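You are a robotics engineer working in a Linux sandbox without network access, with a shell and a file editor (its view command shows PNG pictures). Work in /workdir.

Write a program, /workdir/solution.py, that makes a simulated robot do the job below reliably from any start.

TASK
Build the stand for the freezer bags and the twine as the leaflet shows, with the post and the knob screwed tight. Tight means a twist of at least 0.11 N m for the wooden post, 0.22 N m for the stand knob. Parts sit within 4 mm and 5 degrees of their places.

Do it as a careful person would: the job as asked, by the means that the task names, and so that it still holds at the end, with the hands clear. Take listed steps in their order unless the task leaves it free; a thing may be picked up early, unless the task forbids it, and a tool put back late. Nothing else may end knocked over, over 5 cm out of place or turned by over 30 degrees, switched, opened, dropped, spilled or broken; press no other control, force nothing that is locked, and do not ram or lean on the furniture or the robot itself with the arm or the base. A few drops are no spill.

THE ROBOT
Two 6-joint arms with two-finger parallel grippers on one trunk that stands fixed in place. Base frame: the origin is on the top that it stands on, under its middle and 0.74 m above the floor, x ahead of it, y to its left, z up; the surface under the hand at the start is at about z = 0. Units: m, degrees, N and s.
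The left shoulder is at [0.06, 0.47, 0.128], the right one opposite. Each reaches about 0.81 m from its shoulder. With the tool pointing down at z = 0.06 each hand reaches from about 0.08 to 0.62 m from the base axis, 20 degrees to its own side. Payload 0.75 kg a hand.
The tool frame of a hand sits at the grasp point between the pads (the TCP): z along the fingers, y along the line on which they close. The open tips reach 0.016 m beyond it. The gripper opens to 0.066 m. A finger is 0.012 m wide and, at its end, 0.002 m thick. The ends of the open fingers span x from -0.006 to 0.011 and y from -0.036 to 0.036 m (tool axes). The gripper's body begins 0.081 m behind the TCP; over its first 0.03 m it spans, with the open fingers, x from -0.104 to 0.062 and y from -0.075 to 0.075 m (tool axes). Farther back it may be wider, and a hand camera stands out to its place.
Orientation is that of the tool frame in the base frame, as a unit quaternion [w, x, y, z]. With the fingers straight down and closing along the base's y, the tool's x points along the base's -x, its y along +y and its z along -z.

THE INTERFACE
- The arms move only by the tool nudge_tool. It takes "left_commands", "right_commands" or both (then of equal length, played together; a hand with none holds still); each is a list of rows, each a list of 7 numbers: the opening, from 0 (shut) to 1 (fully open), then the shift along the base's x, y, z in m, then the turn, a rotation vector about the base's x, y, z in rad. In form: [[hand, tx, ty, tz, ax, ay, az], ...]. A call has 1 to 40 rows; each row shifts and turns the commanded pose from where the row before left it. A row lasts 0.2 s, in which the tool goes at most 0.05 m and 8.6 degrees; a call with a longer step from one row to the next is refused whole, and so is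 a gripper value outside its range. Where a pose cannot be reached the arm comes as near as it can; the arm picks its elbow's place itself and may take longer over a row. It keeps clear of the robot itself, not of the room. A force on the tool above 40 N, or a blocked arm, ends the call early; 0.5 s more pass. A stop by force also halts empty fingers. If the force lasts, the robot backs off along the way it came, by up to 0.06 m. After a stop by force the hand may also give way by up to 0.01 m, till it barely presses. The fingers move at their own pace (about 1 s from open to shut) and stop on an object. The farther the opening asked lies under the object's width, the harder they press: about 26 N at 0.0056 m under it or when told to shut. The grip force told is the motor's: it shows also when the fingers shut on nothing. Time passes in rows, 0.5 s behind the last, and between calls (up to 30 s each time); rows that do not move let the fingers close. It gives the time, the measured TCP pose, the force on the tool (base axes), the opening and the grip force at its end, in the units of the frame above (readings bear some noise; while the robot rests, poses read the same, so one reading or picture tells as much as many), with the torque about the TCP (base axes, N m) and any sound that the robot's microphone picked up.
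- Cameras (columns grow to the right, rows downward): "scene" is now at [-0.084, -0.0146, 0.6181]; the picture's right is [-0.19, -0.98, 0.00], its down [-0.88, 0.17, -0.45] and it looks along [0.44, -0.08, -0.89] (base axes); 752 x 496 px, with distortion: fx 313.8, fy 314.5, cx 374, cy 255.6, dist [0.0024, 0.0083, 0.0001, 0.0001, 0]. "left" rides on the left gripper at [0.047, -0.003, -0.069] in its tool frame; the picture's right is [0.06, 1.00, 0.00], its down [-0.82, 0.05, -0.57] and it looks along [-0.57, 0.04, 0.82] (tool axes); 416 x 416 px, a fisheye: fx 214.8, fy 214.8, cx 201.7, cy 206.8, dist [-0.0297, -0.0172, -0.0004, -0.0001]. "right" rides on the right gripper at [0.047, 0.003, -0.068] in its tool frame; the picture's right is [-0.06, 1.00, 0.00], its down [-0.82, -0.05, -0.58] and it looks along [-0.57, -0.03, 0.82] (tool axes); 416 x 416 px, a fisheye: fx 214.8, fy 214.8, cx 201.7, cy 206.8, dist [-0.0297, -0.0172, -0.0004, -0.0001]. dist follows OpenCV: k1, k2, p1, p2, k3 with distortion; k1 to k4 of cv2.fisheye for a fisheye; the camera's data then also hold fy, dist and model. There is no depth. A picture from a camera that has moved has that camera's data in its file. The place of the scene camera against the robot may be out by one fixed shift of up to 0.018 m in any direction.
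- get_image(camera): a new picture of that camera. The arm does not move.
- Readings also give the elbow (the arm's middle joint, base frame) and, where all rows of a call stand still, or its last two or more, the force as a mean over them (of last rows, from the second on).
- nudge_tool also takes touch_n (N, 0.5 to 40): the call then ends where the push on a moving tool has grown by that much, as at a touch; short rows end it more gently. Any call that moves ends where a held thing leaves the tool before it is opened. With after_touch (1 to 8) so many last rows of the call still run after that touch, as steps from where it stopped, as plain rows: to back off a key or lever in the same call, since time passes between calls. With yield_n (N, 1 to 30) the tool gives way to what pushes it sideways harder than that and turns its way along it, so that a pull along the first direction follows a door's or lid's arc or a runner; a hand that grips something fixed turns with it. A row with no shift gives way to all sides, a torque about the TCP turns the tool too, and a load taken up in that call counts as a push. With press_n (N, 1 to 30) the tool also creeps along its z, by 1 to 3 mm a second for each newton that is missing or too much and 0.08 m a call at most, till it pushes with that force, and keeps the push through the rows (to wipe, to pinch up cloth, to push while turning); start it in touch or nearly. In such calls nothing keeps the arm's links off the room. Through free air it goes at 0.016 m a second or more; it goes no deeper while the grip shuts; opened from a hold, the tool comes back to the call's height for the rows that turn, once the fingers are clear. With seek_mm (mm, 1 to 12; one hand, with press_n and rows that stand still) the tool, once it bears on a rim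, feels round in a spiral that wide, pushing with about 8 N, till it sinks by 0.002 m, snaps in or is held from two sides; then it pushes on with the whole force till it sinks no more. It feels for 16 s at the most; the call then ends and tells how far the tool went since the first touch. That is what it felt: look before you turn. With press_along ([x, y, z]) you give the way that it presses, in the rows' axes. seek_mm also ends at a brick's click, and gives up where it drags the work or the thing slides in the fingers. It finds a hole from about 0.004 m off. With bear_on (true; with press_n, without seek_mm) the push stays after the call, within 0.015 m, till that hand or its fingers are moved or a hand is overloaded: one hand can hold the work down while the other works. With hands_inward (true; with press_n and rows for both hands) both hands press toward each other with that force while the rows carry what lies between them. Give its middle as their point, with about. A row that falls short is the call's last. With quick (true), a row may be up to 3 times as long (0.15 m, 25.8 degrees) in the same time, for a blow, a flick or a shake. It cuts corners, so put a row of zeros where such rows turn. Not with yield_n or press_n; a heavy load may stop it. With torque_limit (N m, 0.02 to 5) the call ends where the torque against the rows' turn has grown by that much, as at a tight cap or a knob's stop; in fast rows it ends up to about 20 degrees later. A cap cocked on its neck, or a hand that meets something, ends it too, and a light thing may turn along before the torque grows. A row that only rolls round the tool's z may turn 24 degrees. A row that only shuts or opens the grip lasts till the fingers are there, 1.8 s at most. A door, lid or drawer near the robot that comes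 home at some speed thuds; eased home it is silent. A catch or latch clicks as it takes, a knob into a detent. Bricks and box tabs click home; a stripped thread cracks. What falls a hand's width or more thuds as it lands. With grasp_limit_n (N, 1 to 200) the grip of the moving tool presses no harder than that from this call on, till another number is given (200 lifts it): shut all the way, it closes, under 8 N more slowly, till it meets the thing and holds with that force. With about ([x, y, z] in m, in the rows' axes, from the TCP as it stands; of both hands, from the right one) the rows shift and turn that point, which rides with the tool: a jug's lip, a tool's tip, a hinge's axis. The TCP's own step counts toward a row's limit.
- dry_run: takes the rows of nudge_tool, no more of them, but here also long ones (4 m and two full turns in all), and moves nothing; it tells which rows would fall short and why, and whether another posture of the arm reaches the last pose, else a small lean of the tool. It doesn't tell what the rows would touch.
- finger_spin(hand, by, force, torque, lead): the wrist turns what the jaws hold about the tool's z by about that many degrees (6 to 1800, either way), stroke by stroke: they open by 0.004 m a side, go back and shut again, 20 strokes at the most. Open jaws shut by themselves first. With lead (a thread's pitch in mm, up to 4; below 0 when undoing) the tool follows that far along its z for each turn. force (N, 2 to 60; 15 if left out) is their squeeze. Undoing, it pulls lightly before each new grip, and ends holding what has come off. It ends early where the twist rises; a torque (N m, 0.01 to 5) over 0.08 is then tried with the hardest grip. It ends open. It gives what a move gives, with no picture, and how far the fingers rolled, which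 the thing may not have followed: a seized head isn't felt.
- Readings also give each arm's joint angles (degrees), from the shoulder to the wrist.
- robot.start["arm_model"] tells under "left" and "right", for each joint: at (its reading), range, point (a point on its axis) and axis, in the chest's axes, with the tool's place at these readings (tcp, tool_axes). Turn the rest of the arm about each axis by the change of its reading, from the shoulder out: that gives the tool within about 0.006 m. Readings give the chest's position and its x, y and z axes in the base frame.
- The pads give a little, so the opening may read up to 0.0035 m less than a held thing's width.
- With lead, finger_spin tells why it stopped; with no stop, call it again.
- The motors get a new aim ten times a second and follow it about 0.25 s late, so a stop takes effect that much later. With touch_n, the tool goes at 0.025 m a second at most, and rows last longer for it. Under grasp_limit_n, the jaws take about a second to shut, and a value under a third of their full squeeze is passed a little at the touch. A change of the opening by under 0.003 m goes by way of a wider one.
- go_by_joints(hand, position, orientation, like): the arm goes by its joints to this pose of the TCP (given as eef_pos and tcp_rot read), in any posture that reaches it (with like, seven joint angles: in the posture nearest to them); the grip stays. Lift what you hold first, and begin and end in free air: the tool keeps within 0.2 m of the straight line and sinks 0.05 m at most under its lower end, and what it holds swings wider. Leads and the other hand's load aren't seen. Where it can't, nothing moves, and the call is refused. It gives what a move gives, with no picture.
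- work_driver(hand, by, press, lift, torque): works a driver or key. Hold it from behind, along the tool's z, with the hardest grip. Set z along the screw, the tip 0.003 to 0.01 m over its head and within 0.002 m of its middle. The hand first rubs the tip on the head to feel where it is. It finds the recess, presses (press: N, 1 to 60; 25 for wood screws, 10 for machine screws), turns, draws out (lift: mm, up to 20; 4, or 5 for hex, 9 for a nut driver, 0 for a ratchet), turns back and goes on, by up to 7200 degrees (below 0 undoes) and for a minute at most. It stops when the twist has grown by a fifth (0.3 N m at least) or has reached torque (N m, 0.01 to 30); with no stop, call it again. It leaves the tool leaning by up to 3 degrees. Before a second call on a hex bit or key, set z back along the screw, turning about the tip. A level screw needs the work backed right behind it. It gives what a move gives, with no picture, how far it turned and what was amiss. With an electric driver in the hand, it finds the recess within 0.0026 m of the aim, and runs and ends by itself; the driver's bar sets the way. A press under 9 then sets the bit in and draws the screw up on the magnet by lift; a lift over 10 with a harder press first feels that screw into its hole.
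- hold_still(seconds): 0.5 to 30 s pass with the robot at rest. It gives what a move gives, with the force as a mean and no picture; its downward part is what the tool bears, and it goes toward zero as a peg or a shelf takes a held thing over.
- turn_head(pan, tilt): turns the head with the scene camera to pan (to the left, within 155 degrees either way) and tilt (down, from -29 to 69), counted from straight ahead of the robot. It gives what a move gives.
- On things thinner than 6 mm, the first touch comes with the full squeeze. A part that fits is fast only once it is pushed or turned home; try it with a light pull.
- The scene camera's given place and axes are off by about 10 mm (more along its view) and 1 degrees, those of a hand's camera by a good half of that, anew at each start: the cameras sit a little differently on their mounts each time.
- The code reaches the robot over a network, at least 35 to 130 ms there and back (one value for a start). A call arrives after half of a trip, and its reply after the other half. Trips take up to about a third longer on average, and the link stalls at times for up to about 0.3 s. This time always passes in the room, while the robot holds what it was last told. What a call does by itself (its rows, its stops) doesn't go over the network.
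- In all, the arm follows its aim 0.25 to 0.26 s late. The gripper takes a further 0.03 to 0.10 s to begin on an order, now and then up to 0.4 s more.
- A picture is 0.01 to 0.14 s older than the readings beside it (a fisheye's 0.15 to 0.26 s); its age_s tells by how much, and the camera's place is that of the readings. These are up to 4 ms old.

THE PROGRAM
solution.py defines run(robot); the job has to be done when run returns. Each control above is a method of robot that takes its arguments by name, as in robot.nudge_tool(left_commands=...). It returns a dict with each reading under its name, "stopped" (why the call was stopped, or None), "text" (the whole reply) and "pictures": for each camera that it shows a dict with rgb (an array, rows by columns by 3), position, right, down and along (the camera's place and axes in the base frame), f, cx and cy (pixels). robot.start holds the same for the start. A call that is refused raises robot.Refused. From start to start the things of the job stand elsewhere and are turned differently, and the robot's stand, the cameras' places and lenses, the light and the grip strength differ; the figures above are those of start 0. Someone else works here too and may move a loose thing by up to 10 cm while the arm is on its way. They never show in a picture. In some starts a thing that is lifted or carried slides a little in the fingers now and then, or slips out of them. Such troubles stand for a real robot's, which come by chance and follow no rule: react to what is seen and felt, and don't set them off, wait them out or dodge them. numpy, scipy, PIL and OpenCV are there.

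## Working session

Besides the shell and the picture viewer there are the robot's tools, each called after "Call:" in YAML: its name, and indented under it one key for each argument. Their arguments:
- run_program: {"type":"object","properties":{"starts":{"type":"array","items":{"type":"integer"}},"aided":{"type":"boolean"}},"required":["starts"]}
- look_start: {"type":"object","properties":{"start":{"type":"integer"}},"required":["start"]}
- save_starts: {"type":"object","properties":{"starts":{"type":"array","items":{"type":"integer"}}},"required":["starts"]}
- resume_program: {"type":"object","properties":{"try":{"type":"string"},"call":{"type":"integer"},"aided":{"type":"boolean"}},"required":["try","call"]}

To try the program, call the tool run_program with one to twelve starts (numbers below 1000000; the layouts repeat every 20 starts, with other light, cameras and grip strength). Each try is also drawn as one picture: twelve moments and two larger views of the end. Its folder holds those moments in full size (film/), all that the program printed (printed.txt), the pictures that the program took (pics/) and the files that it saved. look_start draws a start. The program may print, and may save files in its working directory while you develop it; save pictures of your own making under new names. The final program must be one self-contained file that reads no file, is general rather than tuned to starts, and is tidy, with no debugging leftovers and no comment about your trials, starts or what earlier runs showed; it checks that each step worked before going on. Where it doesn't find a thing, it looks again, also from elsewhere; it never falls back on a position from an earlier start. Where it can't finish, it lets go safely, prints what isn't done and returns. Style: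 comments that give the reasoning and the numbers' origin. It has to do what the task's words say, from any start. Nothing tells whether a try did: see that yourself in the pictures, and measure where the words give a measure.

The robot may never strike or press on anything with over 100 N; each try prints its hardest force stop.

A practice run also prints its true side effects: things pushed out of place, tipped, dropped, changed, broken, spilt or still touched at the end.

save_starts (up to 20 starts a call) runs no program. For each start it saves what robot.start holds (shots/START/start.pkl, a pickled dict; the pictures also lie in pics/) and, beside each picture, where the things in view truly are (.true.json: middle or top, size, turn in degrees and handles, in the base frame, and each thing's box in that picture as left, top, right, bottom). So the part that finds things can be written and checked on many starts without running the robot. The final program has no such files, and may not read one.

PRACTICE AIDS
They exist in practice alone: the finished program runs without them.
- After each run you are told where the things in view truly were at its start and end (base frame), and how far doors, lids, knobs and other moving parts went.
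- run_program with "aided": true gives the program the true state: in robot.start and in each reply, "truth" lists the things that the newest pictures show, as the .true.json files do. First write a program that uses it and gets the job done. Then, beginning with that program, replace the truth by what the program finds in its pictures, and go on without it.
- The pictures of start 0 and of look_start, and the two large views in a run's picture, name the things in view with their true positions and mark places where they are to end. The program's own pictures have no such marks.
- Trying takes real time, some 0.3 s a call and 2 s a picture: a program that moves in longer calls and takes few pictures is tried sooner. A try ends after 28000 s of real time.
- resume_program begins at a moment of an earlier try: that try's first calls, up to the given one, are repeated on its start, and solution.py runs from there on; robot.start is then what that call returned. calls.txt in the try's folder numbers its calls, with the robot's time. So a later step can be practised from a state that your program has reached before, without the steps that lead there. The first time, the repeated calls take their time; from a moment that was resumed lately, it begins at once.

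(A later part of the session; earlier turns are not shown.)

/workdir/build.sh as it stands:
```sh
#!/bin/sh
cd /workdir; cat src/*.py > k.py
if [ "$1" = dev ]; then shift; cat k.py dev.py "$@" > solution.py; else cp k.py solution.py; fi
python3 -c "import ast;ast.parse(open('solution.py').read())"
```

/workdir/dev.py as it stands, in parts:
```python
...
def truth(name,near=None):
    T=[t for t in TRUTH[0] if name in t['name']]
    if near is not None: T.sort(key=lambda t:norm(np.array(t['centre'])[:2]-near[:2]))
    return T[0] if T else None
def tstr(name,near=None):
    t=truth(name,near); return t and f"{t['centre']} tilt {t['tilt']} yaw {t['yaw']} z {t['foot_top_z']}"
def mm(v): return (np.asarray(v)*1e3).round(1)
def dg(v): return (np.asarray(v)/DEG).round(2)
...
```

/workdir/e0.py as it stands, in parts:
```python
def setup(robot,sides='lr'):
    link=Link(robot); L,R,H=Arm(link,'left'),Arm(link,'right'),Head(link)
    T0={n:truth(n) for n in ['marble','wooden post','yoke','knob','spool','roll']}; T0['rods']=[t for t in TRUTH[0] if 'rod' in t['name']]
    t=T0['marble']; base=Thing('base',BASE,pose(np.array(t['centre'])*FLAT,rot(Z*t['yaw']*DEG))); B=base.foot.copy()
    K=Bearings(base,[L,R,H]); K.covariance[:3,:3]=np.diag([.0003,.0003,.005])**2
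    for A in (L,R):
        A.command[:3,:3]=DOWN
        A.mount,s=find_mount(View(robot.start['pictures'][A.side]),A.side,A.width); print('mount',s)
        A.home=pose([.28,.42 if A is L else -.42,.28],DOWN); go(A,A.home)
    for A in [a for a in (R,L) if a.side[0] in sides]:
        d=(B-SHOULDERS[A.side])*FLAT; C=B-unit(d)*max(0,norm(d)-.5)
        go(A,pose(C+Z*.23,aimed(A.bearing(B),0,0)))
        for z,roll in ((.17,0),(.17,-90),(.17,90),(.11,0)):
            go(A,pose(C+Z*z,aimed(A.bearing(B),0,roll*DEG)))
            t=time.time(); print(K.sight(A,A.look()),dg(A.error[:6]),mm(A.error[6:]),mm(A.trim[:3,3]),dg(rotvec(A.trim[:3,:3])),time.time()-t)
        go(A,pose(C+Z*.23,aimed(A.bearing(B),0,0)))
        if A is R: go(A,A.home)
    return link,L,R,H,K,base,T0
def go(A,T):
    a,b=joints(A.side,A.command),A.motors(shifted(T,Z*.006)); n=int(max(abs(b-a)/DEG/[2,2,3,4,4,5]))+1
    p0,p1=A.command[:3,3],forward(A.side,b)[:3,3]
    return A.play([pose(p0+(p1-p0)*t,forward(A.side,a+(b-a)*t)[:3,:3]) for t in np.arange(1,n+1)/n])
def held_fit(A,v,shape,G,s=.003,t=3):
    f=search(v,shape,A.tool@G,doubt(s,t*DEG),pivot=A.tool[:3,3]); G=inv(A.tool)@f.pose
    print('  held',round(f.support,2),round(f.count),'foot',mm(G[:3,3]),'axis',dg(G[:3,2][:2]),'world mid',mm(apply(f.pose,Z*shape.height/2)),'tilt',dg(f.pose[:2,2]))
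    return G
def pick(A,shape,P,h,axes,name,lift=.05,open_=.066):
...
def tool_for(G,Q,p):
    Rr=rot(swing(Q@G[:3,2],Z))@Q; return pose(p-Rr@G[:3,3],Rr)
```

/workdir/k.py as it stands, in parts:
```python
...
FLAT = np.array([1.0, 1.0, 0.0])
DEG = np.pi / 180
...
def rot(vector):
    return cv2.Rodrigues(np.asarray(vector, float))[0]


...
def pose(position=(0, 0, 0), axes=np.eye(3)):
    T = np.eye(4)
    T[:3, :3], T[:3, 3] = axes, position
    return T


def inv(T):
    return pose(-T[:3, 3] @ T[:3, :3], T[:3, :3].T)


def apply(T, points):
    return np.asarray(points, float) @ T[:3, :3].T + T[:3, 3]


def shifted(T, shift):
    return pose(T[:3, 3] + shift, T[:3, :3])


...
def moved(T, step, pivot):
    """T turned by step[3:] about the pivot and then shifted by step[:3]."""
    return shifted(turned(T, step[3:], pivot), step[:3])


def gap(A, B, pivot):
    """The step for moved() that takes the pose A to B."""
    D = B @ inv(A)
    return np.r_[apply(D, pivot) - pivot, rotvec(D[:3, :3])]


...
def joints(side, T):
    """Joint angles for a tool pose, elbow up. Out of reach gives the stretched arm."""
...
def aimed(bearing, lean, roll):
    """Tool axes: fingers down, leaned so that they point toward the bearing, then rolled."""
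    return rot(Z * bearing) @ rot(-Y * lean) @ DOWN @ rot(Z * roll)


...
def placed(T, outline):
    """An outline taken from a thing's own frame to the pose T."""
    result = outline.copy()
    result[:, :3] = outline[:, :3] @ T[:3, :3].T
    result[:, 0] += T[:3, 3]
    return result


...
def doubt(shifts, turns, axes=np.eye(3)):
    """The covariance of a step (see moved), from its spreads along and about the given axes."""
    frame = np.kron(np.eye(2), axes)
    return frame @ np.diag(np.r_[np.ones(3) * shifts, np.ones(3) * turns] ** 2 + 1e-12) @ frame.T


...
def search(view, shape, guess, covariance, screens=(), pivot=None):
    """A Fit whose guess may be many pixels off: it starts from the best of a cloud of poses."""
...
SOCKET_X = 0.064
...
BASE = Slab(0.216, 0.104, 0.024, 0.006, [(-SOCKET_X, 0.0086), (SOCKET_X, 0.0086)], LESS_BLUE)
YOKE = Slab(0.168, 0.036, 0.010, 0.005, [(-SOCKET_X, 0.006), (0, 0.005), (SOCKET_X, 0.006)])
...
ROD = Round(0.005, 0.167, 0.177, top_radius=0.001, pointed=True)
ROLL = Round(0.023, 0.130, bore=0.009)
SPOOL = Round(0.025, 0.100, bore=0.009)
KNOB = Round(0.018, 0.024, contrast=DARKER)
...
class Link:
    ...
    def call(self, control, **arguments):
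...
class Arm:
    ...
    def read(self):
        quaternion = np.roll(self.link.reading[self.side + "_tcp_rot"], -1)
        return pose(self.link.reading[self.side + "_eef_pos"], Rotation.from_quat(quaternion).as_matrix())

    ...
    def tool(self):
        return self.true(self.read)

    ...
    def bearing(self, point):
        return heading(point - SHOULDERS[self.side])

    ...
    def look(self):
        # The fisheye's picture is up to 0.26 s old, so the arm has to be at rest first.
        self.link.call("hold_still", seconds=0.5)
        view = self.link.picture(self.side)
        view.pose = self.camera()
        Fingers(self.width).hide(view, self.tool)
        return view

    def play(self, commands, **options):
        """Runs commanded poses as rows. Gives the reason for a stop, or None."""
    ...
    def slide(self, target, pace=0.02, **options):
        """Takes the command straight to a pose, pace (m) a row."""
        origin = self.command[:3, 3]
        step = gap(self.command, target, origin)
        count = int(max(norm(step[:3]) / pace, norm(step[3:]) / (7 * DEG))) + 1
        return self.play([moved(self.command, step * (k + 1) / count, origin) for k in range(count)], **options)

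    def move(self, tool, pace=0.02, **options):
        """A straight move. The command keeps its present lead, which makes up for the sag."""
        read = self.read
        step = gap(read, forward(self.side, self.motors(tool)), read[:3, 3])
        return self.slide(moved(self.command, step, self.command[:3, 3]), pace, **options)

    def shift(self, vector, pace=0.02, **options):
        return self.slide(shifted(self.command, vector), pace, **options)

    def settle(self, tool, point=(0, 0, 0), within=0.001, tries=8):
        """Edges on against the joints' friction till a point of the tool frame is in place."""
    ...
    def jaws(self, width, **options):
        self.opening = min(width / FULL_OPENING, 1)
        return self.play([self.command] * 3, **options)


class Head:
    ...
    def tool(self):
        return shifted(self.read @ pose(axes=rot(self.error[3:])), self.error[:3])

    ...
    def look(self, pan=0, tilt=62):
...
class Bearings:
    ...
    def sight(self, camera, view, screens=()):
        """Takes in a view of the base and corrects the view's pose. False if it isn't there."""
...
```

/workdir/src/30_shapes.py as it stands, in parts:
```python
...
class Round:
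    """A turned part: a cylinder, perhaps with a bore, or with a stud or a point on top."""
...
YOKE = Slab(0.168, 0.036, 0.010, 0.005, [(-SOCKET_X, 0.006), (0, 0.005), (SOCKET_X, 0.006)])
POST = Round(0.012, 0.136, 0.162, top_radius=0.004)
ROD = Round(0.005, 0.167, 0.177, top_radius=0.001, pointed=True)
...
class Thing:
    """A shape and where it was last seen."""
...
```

```bash
cd /workdir && tail -n +11 runs/010_start0/out.txt | cut -c1-200
```

```text
wooden post seen 0.7598891038161057 [360.9 160.5   4.9] [0.21 0.17] [0.362, 0.16, 0.085] tilt 0 yaw 100.0 z [0.004, 0.166]
True [ 0.   0.1 -0.1]
w 0.0226 [0.361, 0.159, 0.085] tilt 1 yaw 100.0 z [0.004, 0.166]
  held 0.95 43 foot [  1.9   0.3 118.7] axis [-0.79  0.09] world mid [361.7 160.4 124.2] tilt [ 1.56 -1.69]
[0.361, 0.159, 0.123] tilt 1 yaw 100.0 z [0.042, 0.204]
  held 0.93 42 foot [  0.6   0.3 118.8] axis [-0.16 -0.03] world mid [207.9 -11.5 127.3] tilt [ 0.1  -0.37]
  held 0.96 43 foot [  0.6   0.3 118.7] axis [-0.02 -0.13] world mid [207.5 -12.3 131.6] tilt [-0.12  0.2 ]
   [70] stopped: stopped in row 4 (left hand): the force on the tool changed by as much as was asked; the commanded pose now lies on the row's line, as far along as the tool got
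stopped in row 4 (left hand): the force on the tool changed by as much as was asked; the commanded pose now lies on the row's line, as far along as the tool got [ 0.7 -2.7 48.3] [-0.4 -0.3 -1.3] [0.20
0 0 tq 0.017 [-3.   8.4 -3.7] [  1.7   2.  171.1] [0.208, -0.008, 0.134] tilt 1 yaw 74.0 z [0.052, 0.215] -177.0 [0.208, -0.012, 0.02] 128.6
0 1 tq -0.001 [  4.2 -11.5   1.3] [  3.1  -2.5 158.8] [0.213, -0.015, 0.121] tilt 2 yaw -76.0 z [0.04, 0.203] -177.0 [0.208, -0.012, 0.02] 131.2
free tq 0.007
1 0 tq -0.008 [-1.3  5.3 -2.1] [ -0.8   3.4 156.8] [0.3, -0.031, 0.038] tilt 90 yaw -101.0 z [0.021, 0.055] -177.0 [0.208, -0.012, 0.02] 142.0
1 1 tq 0.009 [  2.6 -10.4   1.7] [ -0.2   0.7 145.9] [0.3, -0.031, 0.038] tilt 90 yaw -101.0 z [0.021, 0.055] -177.0 [0.208, -0.012, 0.02] 144.6
free tq -0.046
2 0 tq 0.008 [-3.1  8.5 -2.5] [ -1.3   3.3 156.5] [0.3, -0.031, 0.038] tilt 90 yaw -101.0 z [0.021, 0.055] -177.0 [0.208, -0.012, 0.02] 154.2
2 1 tq -0.002 [ 3.3 -9.5  2.2] [ -0.6  -0.6 146.1] [0.3, -0.031, 0.038] tilt 90 yaw -101.0 z [0.021, 0.055] -177.0 [0.208, -0.012, 0.02] 156.8
free tq 0.014
3 0 tq -0.002 [-1.3  6.6 -2.1] [ -0.9   3.1 156. ] [0.3, -0.031, 0.038] tilt 90 yaw -101.0 z [0.021, 0.055] -177.0 [0.208, -0.012, 0.02] 166.0
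3 1 tq 0.02 [ 3.  -8.7  1.7] [  0.3   0.1 145.9] [0.3, -0.031, 0.038] tilt 90 yaw -101.0 z [0.021, 0.055] -177.0 [0.208, -0.012, 0.02] 168.5
free tq -0.008
4 0 tq -0.007 [-1.4  6.6 -2.3] [ -0.9   3.5 156.3] [0.3, -0.031, 0.038] tilt 90 yaw -101.0 z [0.021, 0.055] -177.0 [0.208, -0.012, 0.02] 177.9
tq 0.006 4.3 4.29 -101.0 [0.021, 0.055] -177.0
tq -0.004 9.16 9.29 -101.0 [0.021, 0.055] -177.0
tq 0.036 13.96 14.29 -101.0 [0.021, 0.055] -177.0
tq 0.015 18.79 19.29 -101.0 [0.021, 0.055] -177.0
tq -0.042 23.8 24.29 -101.0 [0.021, 0.055] -177.0
tq -0.002 28.87 29.29 -101.0 [0.021, 0.055] -177.0
tq -0.011 33.88 34.29 -101.0 [0.021, 0.055] -177.0
tq 0.035 38.62 39.29 -101.0 [0.021, 0.055] -177.0
tq -0.024 43.67 44.29 -101.0 [0.021, 0.055] -177.0
tq -0.006 48.74 49.29 -101.0 [0.021, 0.055] -177.0
tq -0.01 53.49 54.29 -101.0 [0.021, 0.055] -177.0
tq -0.005 58.63 59.29 -101.0 [0.021, 0.055] -177.0
tq -0.022 63.71 64.29 -101.0 [0.021, 0.055] -177.0
tq -0.039 68.65 69.29 -101.0 [0.021, 0.055] -177.0
tq 0.009 73.79 74.29 -101.0 [0.021, 0.055] -177.0
tq -0.001 78.66 79.29 -101.0 [0.021, 0.055] -177.0
tq 0.02 83.36 84.29 -101.0 [0.021, 0.055] -177.0
tq 0.0 88.23 89.29 -101.0 [0.021, 0.055] -177.0
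tq -0.021 93.29 94.29 -101.0 [0.021, 0.055] -177.0
tq 0.001 98.14 99.29 -101.0 [0.021, 0.055] -177.0
tq -0.048 103.2 104.29 -101.0 [0.021, 0.055] -177.0
tq -0.03 108.34 109.29 -101.0 [0.021, 0.055] -177.0
tq 0.019 113.46 114.29 -101.0 [0.021, 0.055] -177.0
tq -0.021 118.68 119.29 -101.0 [0.021, 0.055] -177.0
tq 0.01 123.19 124.29 -101.0 [0.021, 0.055] -177.0
tq -0.002 128.49 129.29 -101.0 [0.021, 0.055] -177.0
tq -0.049 133.41 134.29 -101.0 [0.021, 0.055] -177.0
tq 0.029 138.67 139.29 -101.0 [0.021, 0.055] -177.0
tq -0.029 143.6 144.29 -101.0 [0.021, 0.055] -177.0
tq -0.022 148.46 149.29 -101.0 [0.021, 0.055] -177.0
n 129 [ 0.2073 -0.012   0.    ] [0.208, -0.012, 0.02] tilt 0 yaw -177.0 z [0.0, 0.04]
rod seen 0.7020081179857911 [340.9 271.    4.4] [0.32 0.54] [0.341, 0.272, 0.093] tilt 0 yaw -80.0 z [0.004, 0.181]
True [ 0.   0.4 -1.7]
w 0.009 [0.341, 0.272, 0.093] tilt 0 yaw -80.0 z [0.004, 0.181]
  held 0.85 40 foot [ -1.4  -0.1 142.9] axis [0.22 0.18] world mid [342.8 271.3 137.2] tilt [ 0.78 -0.28]
[0.342, 0.271, 0.137] tilt 1 yaw -79.0 z [0.048, 0.225]
  held 0.98 45 foot [ -1.7   0.2 143.4] axis [ 0.34 -0.01] world mid [270.5  -8.6 117.9] tilt [-0.13  0.09]
[0.269, -0.008, 0.12] tilt 1 yaw -117.0 z [0.032, 0.209] [271.2  -8.8   0. ]
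  held 0.96 44 foot [ -1.6   0.2 143.5] axis [0.3 0. ] world mid [270.4  -8.7 118.2] tilt [-0.18  0.1 ]
[0.269, -0.008, 0.121] tilt 1 yaw -117.0 z [0.032, 0.209] [271.2  -8.8   0. ]
[-0.2 -0.2 27.8] [  4.9 -11.2   2.2] [0.27, -0.008, 0.119] tilt 1 yaw -117.0 z [0.03, 0.207]
[ 0.   0.9 25. ] [ 2.7 -6.5 -0.6] [0.27, -0.007, 0.116] tilt 1 yaw -117.0 z [0.027, 0.204]
[-0.1  1.6 22.3] [  5.2 -12.4   0.9] [0.27, -0.007, 0.113] tilt 1 yaw -117.0 z [0.025, 0.202]
[ 0.3  0.8 21.7] [  5.6 -11.4   2.3] [0.27, -0.007, 0.113] tilt 1 yaw -117.0 z [0.024, 0.201]
[ 0.2  0.8 19.7] [  5.6 -10.9   1. ] [0.27, -0.007, 0.111] tilt 1 yaw -117.0 z [0.022, 0.199]
[ 0.2  0.6 18.2] [  5.3 -10.4   2.3] [0.271, -0.008, 0.109] tilt 1 yaw -117.0 z [0.021, 0.198]
[ 0.   1.2 15. ] [  5.3 -11.3   0.9] [0.27, -0.007, 0.106] tilt 1 yaw -116.0 z [0.017, 0.194]
[-0.   1.5 13.4] [  5.8 -11.8   1.1] [0.27, -0.007, 0.104] tilt 1 yaw -116.0 z [0.016, 0.193]
[ 0.3  1.7 11.3] [  4.3 -12.    1.4] [0.27, -0.007, 0.102] tilt 1 yaw -116.0 z [0.014, 0.191]
[0.2 1.9 8.5] [  5.2 -11.6   1.4] [0.27, -0.007, 0.099] tilt 1 yaw -116.0 z [0.011, 0.188]
[0.1 1.4 7.2] [  5.1 -11.6   0.3] [0.27, -0.007, 0.098] tilt 2 yaw -116.0 z [0.009, 0.187]
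[-0.   2.1  4.9] [  5.4 -11.3   0.3] [0.27, -0.007, 0.096] tilt 2 yaw -116.0 z [0.007, 0.184]
[-0.2  1.9  3.8] [  5.1 -11.8   0.6] [0.27, -0.007, 0.095] tilt 2 yaw -116.0 z [0.006, 0.183]
[-0.1  1.8  3.9] [ 4.1 -7.3  1. ] [0.27, -0.007, 0.095] tilt 2 yaw -116.0 z [0.006, 0.183]
[0.4 1.1 3.8] [ 4.4 -9.9  3.9] [0.27, -0.007, 0.095] tilt 2 yaw -116.0 z [0.006, 0.183]
[0.5 0.9 3.8] [ 4.2 -9.1  4.3] [0.27, -0.007, 0.095] tilt 2 yaw -116.0 z [0.006, 0.183]
[ 0.9 -0.2  3.8] [ 3.5 -7.7  5.7] [0.27, -0.007, 0.095] tilt 2 yaw -116.0 z [0.006, 0.183]
[ 1.2 -0.3  3.7] [ 4.3 -8.5  7.2] [0.27, -0.007, 0.095] tilt 2 yaw -116.0 z [0.006, 0.183]
released [0.272, -0.009, 0.095] tilt 0 yaw -116.0 z [0.006, 0.183] 192
rod seen 0.6547886898366545 [352.8 219.7   3.5] [-0.17 -0.1 ] [0.351, 0.219, 0.093] tilt 0 yaw -80.0 z [0.004, 0.181]
True [-0.4 -0.3 -0.4]
w 0.009 [0.35, 0.219, 0.093] tilt 1 yaw -80.0 z [0.004, 0.181]
  held 0.86 42 foot [  2.4  -0.8 144.9] axis [-1.07  0.75] world mid [351.3 218.8 133.2] tilt [ 2.3  -0.97]
[0.351, 0.218, 0.133] tilt 1 yaw -79.0 z [0.045, 0.222]
  held 0.79 37 foot [  0.1  -0.6 145.6] axis [-0.1   0.36] world mid [144.7 -15.6 117.2] tilt [-0.85  0.6 ]
[0.144, -0.013, 0.119] tilt 2 yaw -111.0 z [0.03, 0.208] [143.9 -15.5   0. ]
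  held 0.89 43 foot [ -0.   -0.5 145.6] axis [0.02 0.31] world mid [144.5 -15.9 118.5] tilt [-0.11  0.2 ]
[0.144, -0.014, 0.12] tilt 1 yaw -111.0 z [0.032, 0.209] [143.9 -15.5   0. ]
[ 1.1 -1.  29.8] [0.1 0.8 0.7] [0.144, -0.014, 0.12] tilt 1 yaw -111.0 z [0.032, 0.209]
[ 0.9 -3.  28.5] [ 0.3 -1.4  1.7] [0.144, -0.015, 0.119] tilt 1 yaw -111.0 z [0.031, 0.208]
[ 0.8 -2.6 26.8] [ 0.5 -2.7  1.5] [0.144, -0.015, 0.117] tilt 1 yaw -111.0 z [0.029, 0.206]
[ 0.4 -2.3 23.8] [-0.1 -2.6  1.6] [0.143, -0.015, 0.114] tilt 1 yaw -111.0 z [0.026, 0.203]
[ 0.4 -2.3 23.6] [0.1 1.1 0.2] [0.143, -0.015, 0.114] tilt 1 yaw -111.0 z [0.026, 0.203]
[ 0.7 -2.7 21.5] [ 0.6 -1.   1.9] [0.143, -0.015, 0.112] tilt 1 yaw -110.0 z [0.024, 0.201]
[ 0.8 -2.6 18.5] [ 1.3 -1.6  1.6] [0.143, -0.015, 0.109] tilt 1 yaw -110.0 z [0.021, 0.198]
[ 0.5 -2.4 16.1] [ 1.  -2.3  1.3] [0.143, -0.014, 0.107] tilt 0 yaw -110.0 z [0.018, 0.195]
[ 0.4 -1.5 13.5] [ 0.4 -2.9  1.4] [0.143, -0.014, 0.104] tilt 1 yaw -110.0 z [0.016, 0.193]
[ 0.3 -2.2 12.8] [-0.2 -1.1  0.5] [0.143, -0.015, 0.103] tilt 1 yaw -110.0 z [0.015, 0.192]
[ 0.3 -2.3  9.5] [-0.7 -2.1  1.9] [0.143, -0.015, 0.1] tilt 1 yaw -110.0 z [0.012, 0.189]
[ 0.5 -2.4  7.6] [ 0.6 -2.1  1. ] [0.143, -0.015, 0.098] tilt 1 yaw -110.0 z [0.01, 0.187]
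[ 0.3 -2.1  6.1] [-0.3 -2.7  1.4] [0.143, -0.015, 0.097] tilt 1 yaw -110.0 z [0.008, 0.185]
[ 0.5 -2.   3.8] [ 1.  -3.4  6.1] [0.143, -0.014, 0.095] tilt 1 yaw -110.0 z [0.006, 0.183]
[ 1.  -3.8  3.8] [ 0.6 -5.9  9. ] [0.143, -0.015, 0.095] tilt 1 yaw -110.0 z [0.006, 0.183]
[ 1.  -4.8  3.8] [ 0.8 -6.8  9.9] [0.143, -0.016, 0.094] tilt 1 yaw -110.0 z [0.006, 0.183]
[ 1.1 -6.4  3.8] [ 1.2 -5.6 11.4] [0.143, -0.016, 0.094] tilt 1 yaw -110.0 z [0.006, 0.183]
[ 1.5 -7.4  3.7] [ 1.2 -4.5 11.3] [0.143, -0.016, 0.094] tilt 1 yaw -110.0 z [0.006, 0.183]
released [0.144, -0.015, 0.095] tilt 0 yaw -110.0 z [0.006, 0.183] 259
```

```bash
cd /workdir
python3 - <<'E'
s=open('src/30_shapes.py').read()
s=s.replace("POST = Round(0.012, 0.136,","POST = Round(0.012, 0.138,")
open('src/30_shapes.py','w').write(s)
s=open('e0.py').read()
s=s.replace("pose(np.array(t['centre'])*FLAT,rot","pose(np.array(t['centre'])*FLAT+Z*.002,rot")
s+='''
def lower(A,G,Q,S,z0,z1,verbose=True):
    zs=np.r_[np.arange(z0,z1,-.004),z1]
    for za,zb in zip(zs[:-1],zs[1:]):
        p=(A.tool@G)[:3,3]; st=gap(A.tool,tool_for(G,Q,S+Z*za),p)*.7; st[2]+=zb-za
        A.slide(moved(A.command,st,p),.005)
        if verbose: print('  lower',mm((A.tool@G)[:3,3]-S),dg((A.tool@G)[:2,2]),dg(joints(A.side,A.command)-joints(A.side,A.read)))
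def push(A,G,S,name,n=30,step=.003,stall=2):
    c=0
    for i in range(n):
        z=A.tool[2,3]; A.shift(-Z*step,.003); c=c+1 if z-A.tool[2,3]<.0005 else 0
        if c>=stall: break
    print('  push',i,mm((A.tool@G)[:3,3]-S),A.force,tstr(name,S))
def roll(A,a,step=20,**o):
    n=int(abs(a)/step+.999); c=A.command.copy(); return A.play([c@pose(axes=rot(Z*a*DEG*(k+1)/n)) for k in range(n)],**o)
def tq(A): return round(float(np.array(A.link.reading[A.side+'_wrist_torque'])@A.read[:3,2]),3)
def screw(A,S,name,w,top):
    link=A.link
    for s in range(6):
        for k in range(4):
            st=roll(A,75,10,torque_limit=.08)
            if st or k%2: print(s,k,'tq',tq(A),A.force,mm(A.tool[:3,3]-S),tstr(name),truth('marble')['yaw'],truth('marble')['centre'],link.reading['t'])
            if st: break
        if st: break
        A.jaws(w+.014); roll(A,-300); print('free tq',tq(A),mm(A.tool[:3,3]-S)); A.jaws(0)
    print('n',link.n)
    for k in range(16):
        roll(A,4,2); print('tq',tq(A),dg(joints(A.side,A.read)[5]),dg(joints(A.side,A.command)[5]),truth(name)['yaw'],truth(name)['foot_top_z'],truth('marble')['yaw'],truth('wooden post')['yaw'])
        if abs(tq(A))>top: break
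'''
open('e0.py','w').write(s)
E
cat > e.py <<'E'
def experiment(robot):
    link,L,R,H,K,base,T0=setup(robot); B=base.foot*FLAT
    print(robot.dry_run(left_commands=[[1,0,0,0,0,0,0]]))
    P=pose(np.array(T0['wooden post']['centre'])*FLAT+Z*.004)
    G=pick(L,POST,P,.12,aimed(L.bearing(P[:3,3]),0,0),'wooden post')
    Q=aimed(L.bearing(B),0,-150*DEG)
    go(L,tool_for(G,Q,B+Z*.09)); L.move(tool_for(G,Q,B+Z*.065),.005)
    v=L.look(); K.sight(L,v,[Thing('',POST,L.tool@G)]); G=held_fit(L,v,POST,G,.001,1); B=base.foot*FLAT
    lower(L,G,Q,B,.065,.041); print(tstr('wooden post')); push(L,G,B,'wooden post')
    screw(L,B,'wooden post',.024,.6)
    L.jaws(.05); L.shift(Z*.08); L.look()
    c=L.read; r=link.call('go_by_joints',hand='left',position=c[:3,3].tolist(),orientation=link.reading['left_tcp_rot']); print(r['text'][:300],mm(L.read[:3,3]-c[:3,3]))
E
./build.sh dev e0.py e.py
```

```text
(no output)
```

Call:
run_program:
  starts: [0]
  aided: true

```text
start 0: the program ran to its end; ended at 215 s after 118 calls; force stops 0; side effects: none; picture: runs/011_start0/film.png
truly, at the start (base frame, m): marble base middle [0.208, -0.012, 0.02], turned -177.0 degrees; pointed rod middle [0.341, 0.272, 0.093], turned -80.0 degrees; pointed rod middle [0.351, 0.219, 0.093], turned -80.0 degrees; freezer bag roll middle [0.209, -0.163, 0.065], turned -21.0 degrees; twine spool middle [0.383, -0.13, 0.05], turned -17.0 degrees; wooden yoke middle [0.273, -0.363, 0.021], turned -96.0 degrees; wooden post middle [0.362, 0.16, 0.085], turned 100.0 degrees; stand knob middle [0.438, -0.03, 0.012], turned 102.0 degrees; post tray middle [0.312, 0.208, 0.017], turned -80.0 degrees; bag stand leaflet middle [0.591, -0.084, 0.133], turned -91.0 degrees; refill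 tray middle [0.322, -0.368, 0.01], turned -96.0 degrees
truly, at the end (base frame, m): marble base middle [0.208, -0.012, 0.02], turned -177.0 degrees; pointed rod middle [0.341, 0.272, 0.093], turned -80.0 degrees; pointed rod middle [0.351, 0.219, 0.093], turned -80.0 degrees; freezer bag roll middle [0.209, -0.163, 0.065], turned -21.0 degrees; twine spool middle [0.383, -0.13, 0.05], turned -17.0 degrees; wooden yoke middle [0.273, -0.363, 0.021], turned -96.0 degrees; wooden post middle [0.208, -0.012, 0.107], turned -137.0 degrees; stand knob middle [0.438, -0.03, 0.012], turned 102.0 degrees; refill tray middle [0.322, -0.368, 0.01], turned -96.0 degrees; post tray middle [0.312, 0.208, 0.017], turned -80.0 degrees; bag stand leaflet middle [0.591, -0.084, 0.133], turned -91.0 degrees
```

```bash
cd /workdir && tail -n +11 runs/011_start0/out.txt | cut -c1-400
```

```text
{'stopped': None, 'text': 'every row is in reach', 'every row is in reach': '', 'truth': [{'name': 'marble base', 'centre': [0.208, -0.012, 0.02], 'size': [0.216, 0.104, 0.04], 'yaw': -177.0, 'tilt': 0, 'foot_top_z': [0.0, 0.04]}, {'name': 'pointed rod', 'centre': [0.341, 0.272, 0.093], 'size': [0.01, 0.01, 0.177], 'yaw': -80.0, 'tilt': 0, 'foot_top_z': [0.004, 0.181]}, {'name': 'pointed rod', 'ce
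wooden post seen 0.7571821639786905 [360.9 160.4   4.9] [0.23 0.24] [0.362, 0.16, 0.085] tilt 0 yaw 100.0 z [0.004, 0.166]
True [-0.7 -0.2 -0.7]
w 0.0226 [0.361, 0.159, 0.085] tilt 1 yaw 100.0 z [0.004, 0.167]
  held 0.96 44 foot [  1.4   1.3 118.5] axis [-0.8  -0.54] world mid [362.6 160.1 123.9] tilt [ 1.2 -1.9]
[0.362, 0.159, 0.122] tilt 2 yaw 101.0 z [0.041, 0.204]
  held 0.93 42 foot [ -0.2   1.3 118.4] axis [ 0.04 -0.61] world mid [207.1 -13.7 134.3] tilt [ 0.23 -2.32]
  lower [-1.2  0.7 57.2] [ 0.07 -0.85] [ 0.46 -2.77  2.48 -0.36 -2.44  0.17]
  lower [-0.6  0.2 55.9] [ 0.07 -0.12] [ 0.45 -2.6   2.2  -0.3  -2.2   0.36]
  lower [-0.2  0.3 53.4] [-0.   -0.03] [ 0.46 -2.53  2.22 -0.33 -2.27  0.5 ]
  lower [-0.3  0.2 49.9] [-0.07  0.06] [ 0.52 -2.38  2.11 -0.38 -2.23  0.42]
  lower [-0.2  0.2 46.4] [-0.07  0.05] [ 0.55 -2.28  2.16 -0.42 -2.32  0.37]
  lower [ 0.1 -0.4 42.3] [-0.05  0.21] [ 0.53 -2.14  2.08 -0.38 -2.2   0.25]
[0.207, -0.014, 0.123] tilt 1 yaw -137.0 z [0.042, 0.204]
  push 5 [ 1.5 -0.2 31.6] [ 1.9 -7.   7.7] [0.208, -0.012, 0.112] tilt 0 yaw -137.0 z [0.031, 0.193]
0 1 tq -0.031 [ 0.8 -3.7 -1.3] [  0.7   1.  149.3] [0.208, -0.012, 0.112] tilt 0 yaw 73.0 z [0.031, 0.193] -177.0 [0.208, -0.012, 0.02] 127.1
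0 3 tq -0.041 [ 0.   0.4 -1.7] [  0.2   1.6 149.1] [0.208, -0.012, 0.111] tilt 0 yaw -77.0 z [0.03, 0.192] -177.0 [0.208, -0.012, 0.02] 131.4
free tq 0.023 [  1.1   2.7 148.6]
1 1 tq -0.014 [ 0.  -0.6  0.6] [  1.2   0.2 148.5] [0.208, -0.011, 0.111] tilt 0 yaw 135.0 z [0.03, 0.192] -177.0 [0.208, -0.012, 0.02] 143.3
1 3 tq -0.031 [ 1.1 -1.1  2.6] [ -0.2   2.2 147.7] [0.208, -0.012, 0.11] tilt 0 yaw -13.0 z [0.029, 0.191] -177.0 [0.208, -0.012, 0.02] 147.6
free tq 0.02 [  1.3   2.1 146.6]
2 1 tq 0.014 [ 1.7 -3.6  0.4] [  0.9   0.6 146.6] [0.208, -0.012, 0.11] tilt 0 yaw -164.0 z [0.029, 0.191] -177.0 [0.208, -0.012, 0.02] 158.9
2 3 tq -0.026 [ 0.2 -0.9 -0.2] [  0.2   2.3 146.2] [0.208, -0.012, 0.109] tilt 0 yaw 47.0 z [0.028, 0.19] -177.0 [0.208, -0.012, 0.02] 163.2
free tq -0.028 [  0.7   2.8 146.3]
3 1 tq -0.032 [ 1.7 -7.9  0.1] [  0.8   0.7 146.4] [0.208, -0.011, 0.109] tilt 0 yaw -104.0 z [0.028, 0.19] -177.0 [0.208, -0.012, 0.02] 175.1
3 3 tq -0.041 [0.  3.5 0.3] [ -0.1   2.2 145.8] [0.208, -0.012, 0.108] tilt 0 yaw 105.0 z [0.027, 0.189] -177.0 [0.208, -0.012, 0.02] 179.4
free tq -0.002 [  1.    1.6 148.3]
4 1 tq -0.068 [-0.3  0.3  0.4] [  0.3   1.4 147.2] [0.208, -0.012, 0.107] tilt 0 yaw -43.0 z [0.026, 0.188] -177.0 [0.208, -0.012, 0.02] 191.3
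   [96] stopped: stopped in row 3 (left hand): the torque grew by the amount asked; the commanded pose is now the measured one
4 3 tq 0.17 [-0.3  1.5  0.1] [  1.3   1.6 147. ] [0.208, -0.012, 0.107] tilt 0 yaw -134.0 z [0.026, 0.188] -177.0 [0.208, -0.012, 0.02] 194.8
n 96
tq -0.226 95.64 98.46 -134.0 [0.026, 0.188] -177.0 -134.0
tq -0.236 99.75 102.46 -137.0 [0.026, 0.188] -177.0 -137.0
tq -0.267 102.95 106.46 -137.0 [0.026, 0.188] -177.0 -137.0
tq -0.241 107.56 110.46 -137.0 [0.026, 0.188] -177.0 -137.0
tq -0.156 112.16 114.46 -137.0 [0.026, 0.188] -177.0 -137.0
tq -0.075 116.31 118.46 -137.0 [0.026, 0.188] -177.0 -137.0
tq -0.204 119.75 122.46 -137.0 [0.026, 0.188] -177.0 -137.0
tq -0.241 123.56 126.46 -137.0 [0.026, 0.188] -177.0 -137.0
tq -0.271 127.62 130.46 -137.0 [0.026, 0.188] -177.0 -137.0
tq -0.2 131.82 134.46 -137.0 [0.026, 0.188] -177.0 -137.0
tq -0.147 136.5 138.46 -137.0 [0.026, 0.188] -177.0 -137.0
tq -0.149 140.48 142.46 -137.0 [0.026, 0.188] -177.0 -137.0
tq -0.157 144.16 146.46 -137.0 [0.026, 0.188] -177.0 -137.0
tq -0.311 147.77 150.46 -137.0 [0.026, 0.188] -177.0 -137.0
tq -0.202 152.12 154.46 -137.0 [0.026, 0.188] -177.0 -137.0
tq -0.191 156.07 158.46 -137.0 [0.026, 0.188] -177.0 -137.0
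t: 215.2
left_eef_pos: [0.2035, -0.014, 0.2256]
left_tcp_rot: [0.026, 0.906, -0.422, -0.015]
left_force: [0.6, -0.7, 1.7]
left_wrist_torque: [0.01, 0.04, -0.05]
left_grip_width: 0.0499
left_gripper_force: 0.0
left_joint angles: [72.2, 32.2, 0.0, 43.3, 3.3, 103.3, -156.9]
left_elbow: [0.1242, 0.2699, [ 0.  -0.6 -3. ]
```

```bash
cd /workdir
cat > e.py <<'E'
class Stand:
    def outline(self,eye):
        return np.concatenate([BASE.outline(eye),placed(pose(Z*.024),POST.outline(eye-Z*.024))])
def experiment(robot):
    link,L,R,H,K,base,T0=setup(robot); B=base.foot*FLAT
    P=pose(np.array(T0['wooden post']['centre'])*FLAT+Z*.004)
    G=pick(L,POST,P,.12,aimed(L.bearing(P[:3,3]),0,0),'wooden post')
    Q=aimed(L.bearing(B),0,-150*DEG)
    go(L,tool_for(G,Q,B+Z*.09)); L.move(tool_for(G,Q,B+Z*.065),.005)
    v=L.look(); K.sight(L,v,[Thing('',POST,L.tool@G)]); G=held_fit(L,v,POST,G,.001,1); B=base.foot*FLAT
    lower(L,G,Q,B,.065,.041,0); print(tstr('wooden post')); push(L,G,B,'wooden post')
    screw(L,B,'wooden post',.024,.18)
    L.jaws(.05); L.shift(Z*.08); 
    def resync(A):
        c=shifted(A.read,Z*.004); link.call('go_by_joints',hand=A.side,position=c[:3,3].tolist(),orientation=link.reading[A.side+'_tcp_rot']); A.command=c
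    post=Thing('',POST,pose(B+Z*.026))
    for t,sx in zip(T0['rods'],(-1,1)):
        P=pose(np.array(t['centre'])*FLAT+Z*.004)
        G=pick(L,ROD,P,.15,aimed(L.bearing(P[:3,3]),0,0),'rod',open_=.035)
        S=apply(base.pose,X*sx*SOCKET_X)*FLAT; Q=aimed(L.bearing(B),0,0)
        go(L,tool_for(G,Q,S+[0,.07,.06])); go(L,tool_for(G,Q,S+Z*.06))
        v=L.look(); K.sight(L,v,[Thing('',ROD,L.tool@G),post]); G=held_fit(L,v,ROD,G,.001,1)
        lower(L,G,Q,S,.055,.024,0); push(L,G,S,'rod'); L.look(); L.jaws(.03); L.shift(Z*.08,.01); print('released',tstr('rod',S),link.n)
    go(L,L.home)
    for name,shape,sx,h in (('roll',ROLL,1,.095),('spool',SPOOL,-1,.08)):
        P=pose(np.array(T0[name]['centre'])*FLAT); az=R.bearing(P[:3,3])
        go(R,pose(P[:3,3]+Z*.27,aimed(az,.6,0)))
        G=pick(R,shape,P,h,aimed(az,.6,0),name,lift=.2)
        S=apply(base.pose,X*sx*SOCKET_X)*FLAT; Q=aimed(R.bearing(S),.6,0)
        go(R,tool_for(G,Q,S+Z*.215))
        v=R.look(); G=held_fit(R,v,shape,G,.001,1)
        lower(R,G,Q,S,.21,.17,0); R.look(); print(tstr(name)); R.move(tool_for(G,Q,S+Z*.04),.008); print(tstr(name)); push(R,G,S,name); R.look(); R.jaws(.066); print(tstr(name))
        R.shift(Z*.15,.01); R.look(); print('released',tstr(name,S),link.n)
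    t=T0['yoke']; P=pose(np.array(t['centre'])-Z*.005,rot(Z*t['yaw']*DEG))
    T=pose(P[:3,3]+Z*.01,aimed(t['yaw']*DEG+np.pi,0,0))
    go(R,shifted(T,Z*.22)); go(R,shifted(T,Z*.05)); f=search(R.look(),YOKE,P,doubt([.003,.003,.001],[.003,.003,.03])); print('yoke',f.support,mm(f.pose[:3,3]),t)
    R.move(T,.005); R.settle(T); R.jaws(0); print(R.width); G=inv(R.tool)@P; R.move(shifted(T,Z*.21),.01); G=held_fit(R,R.look(),YOKE,G,.002,2); print(tstr('yoke'))
    goal=pose(B+Z*.22,base.pose[:3,:3]@rot(Z*np.pi))@inv(G); go(R,goal); G=held_fit(R,R.look(),YOKE,G,.002,2)
    Q=(base.pose@pose(axes=rot(Z*np.pi))@inv(G))[:3,:3]
    lower(R,G,Q,B,.215,.189); print(tstr('yoke')); R.look(); push(R,G,B,'yoke'); R.look(); R.jaws(.06); R.shift(Z*.06,.01); R.look(); print(tstr('yoke'),link.n)
    go(R,R.home)
    P=pose(np.array(T0['knob']['centre'])*FLAT); az=R.bearing(P[:3,3])
    go(R,pose([.35,-.15,.25],aimed(az,0,0)));go(R,pose([.41,-.1,.1],aimed(az,0,150*DEG)))
    G=pick(R,KNOB,P,.02,aimed(az,0,150*DEG),'knob',lift=.04)
    go(R,pose([.37,-.15,.1],aimed(az,0,150*DEG)));go(R,pose([.35,-.15,.25],aimed(az,0,0)))
    Q=aimed(R.bearing(B),0,-150*DEG); go(R,tool_for(G,Q,B+Z*.215)); G=held_fit(R,R.look(),KNOB,G,.002,2)
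    lower(R,G,Q,B,.21,.189); print(tstr('knob')); R.look(); push(R,G,B,'knob'); R.look()
    screw(R,B,'knob',.036,.6); R.jaws(.06); R.shift(Z*.05); R.look(); go(R,R.home); H.look()
E
./build.sh dev e0.py e.py
```

```text
(no output)
```

Call:
run_program:
  starts: [0]
  aided: true

```text
start 0: the program ran to its end; ended at 667 s after 418 calls; force stops 0; side effects: none; picture: runs/012_start0/film.png
truly, at the start (base frame, m): marble base middle [0.208, -0.012, 0.02], turned -177.0 degrees; pointed rod middle [0.341, 0.272, 0.093], turned -80.0 degrees; pointed rod middle [0.351, 0.219, 0.093], turned -80.0 degrees; freezer bag roll middle [0.209, -0.163, 0.065], turned -21.0 degrees; twine spool middle [0.383, -0.13, 0.05], turned -17.0 degrees; wooden yoke middle [0.273, -0.363, 0.021], turned -96.0 degrees; wooden post middle [0.362, 0.16, 0.085], turned 100.0 degrees; stand knob middle [0.438, -0.03, 0.012], turned 102.0 degrees; post tray middle [0.312, 0.208, 0.017], turned -80.0 degrees; bag stand leaflet middle [0.591, -0.084, 0.133], turned -91.0 degrees; refill tray middle [0.322, -0.368, 0.01], turned -96.0 degrees
truly, at the end (base frame, m): marble base middle [0.204, -0.039, 0.02], turned -163.0 degrees; pointed rod middle [0.265, -0.02, 0.095], turned -100.0 degrees; pointed rod middle [0.143, -0.058, 0.095], turned -96.0 degrees; freezer bag roll middle [0.141, -0.054, 0.091], turned 4.0 degrees; twine spool middle [0.263, -0.017, 0.076], turned 18.0 degrees; wooden yoke middle [0.203, -0.039, 0.171], turned 16.0 degrees; wooden post middle [0.204, -0.039, 0.107], turned -120.0 degrees; stand knob middle [0.204, -0.039, 0.192], turned 11.0 degrees; refill tray middle [0.322, -0.368, 0.01], turned -96.0 degrees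; post tray middle [0.312, 0.208, 0.017], turned -80.0 degrees
```

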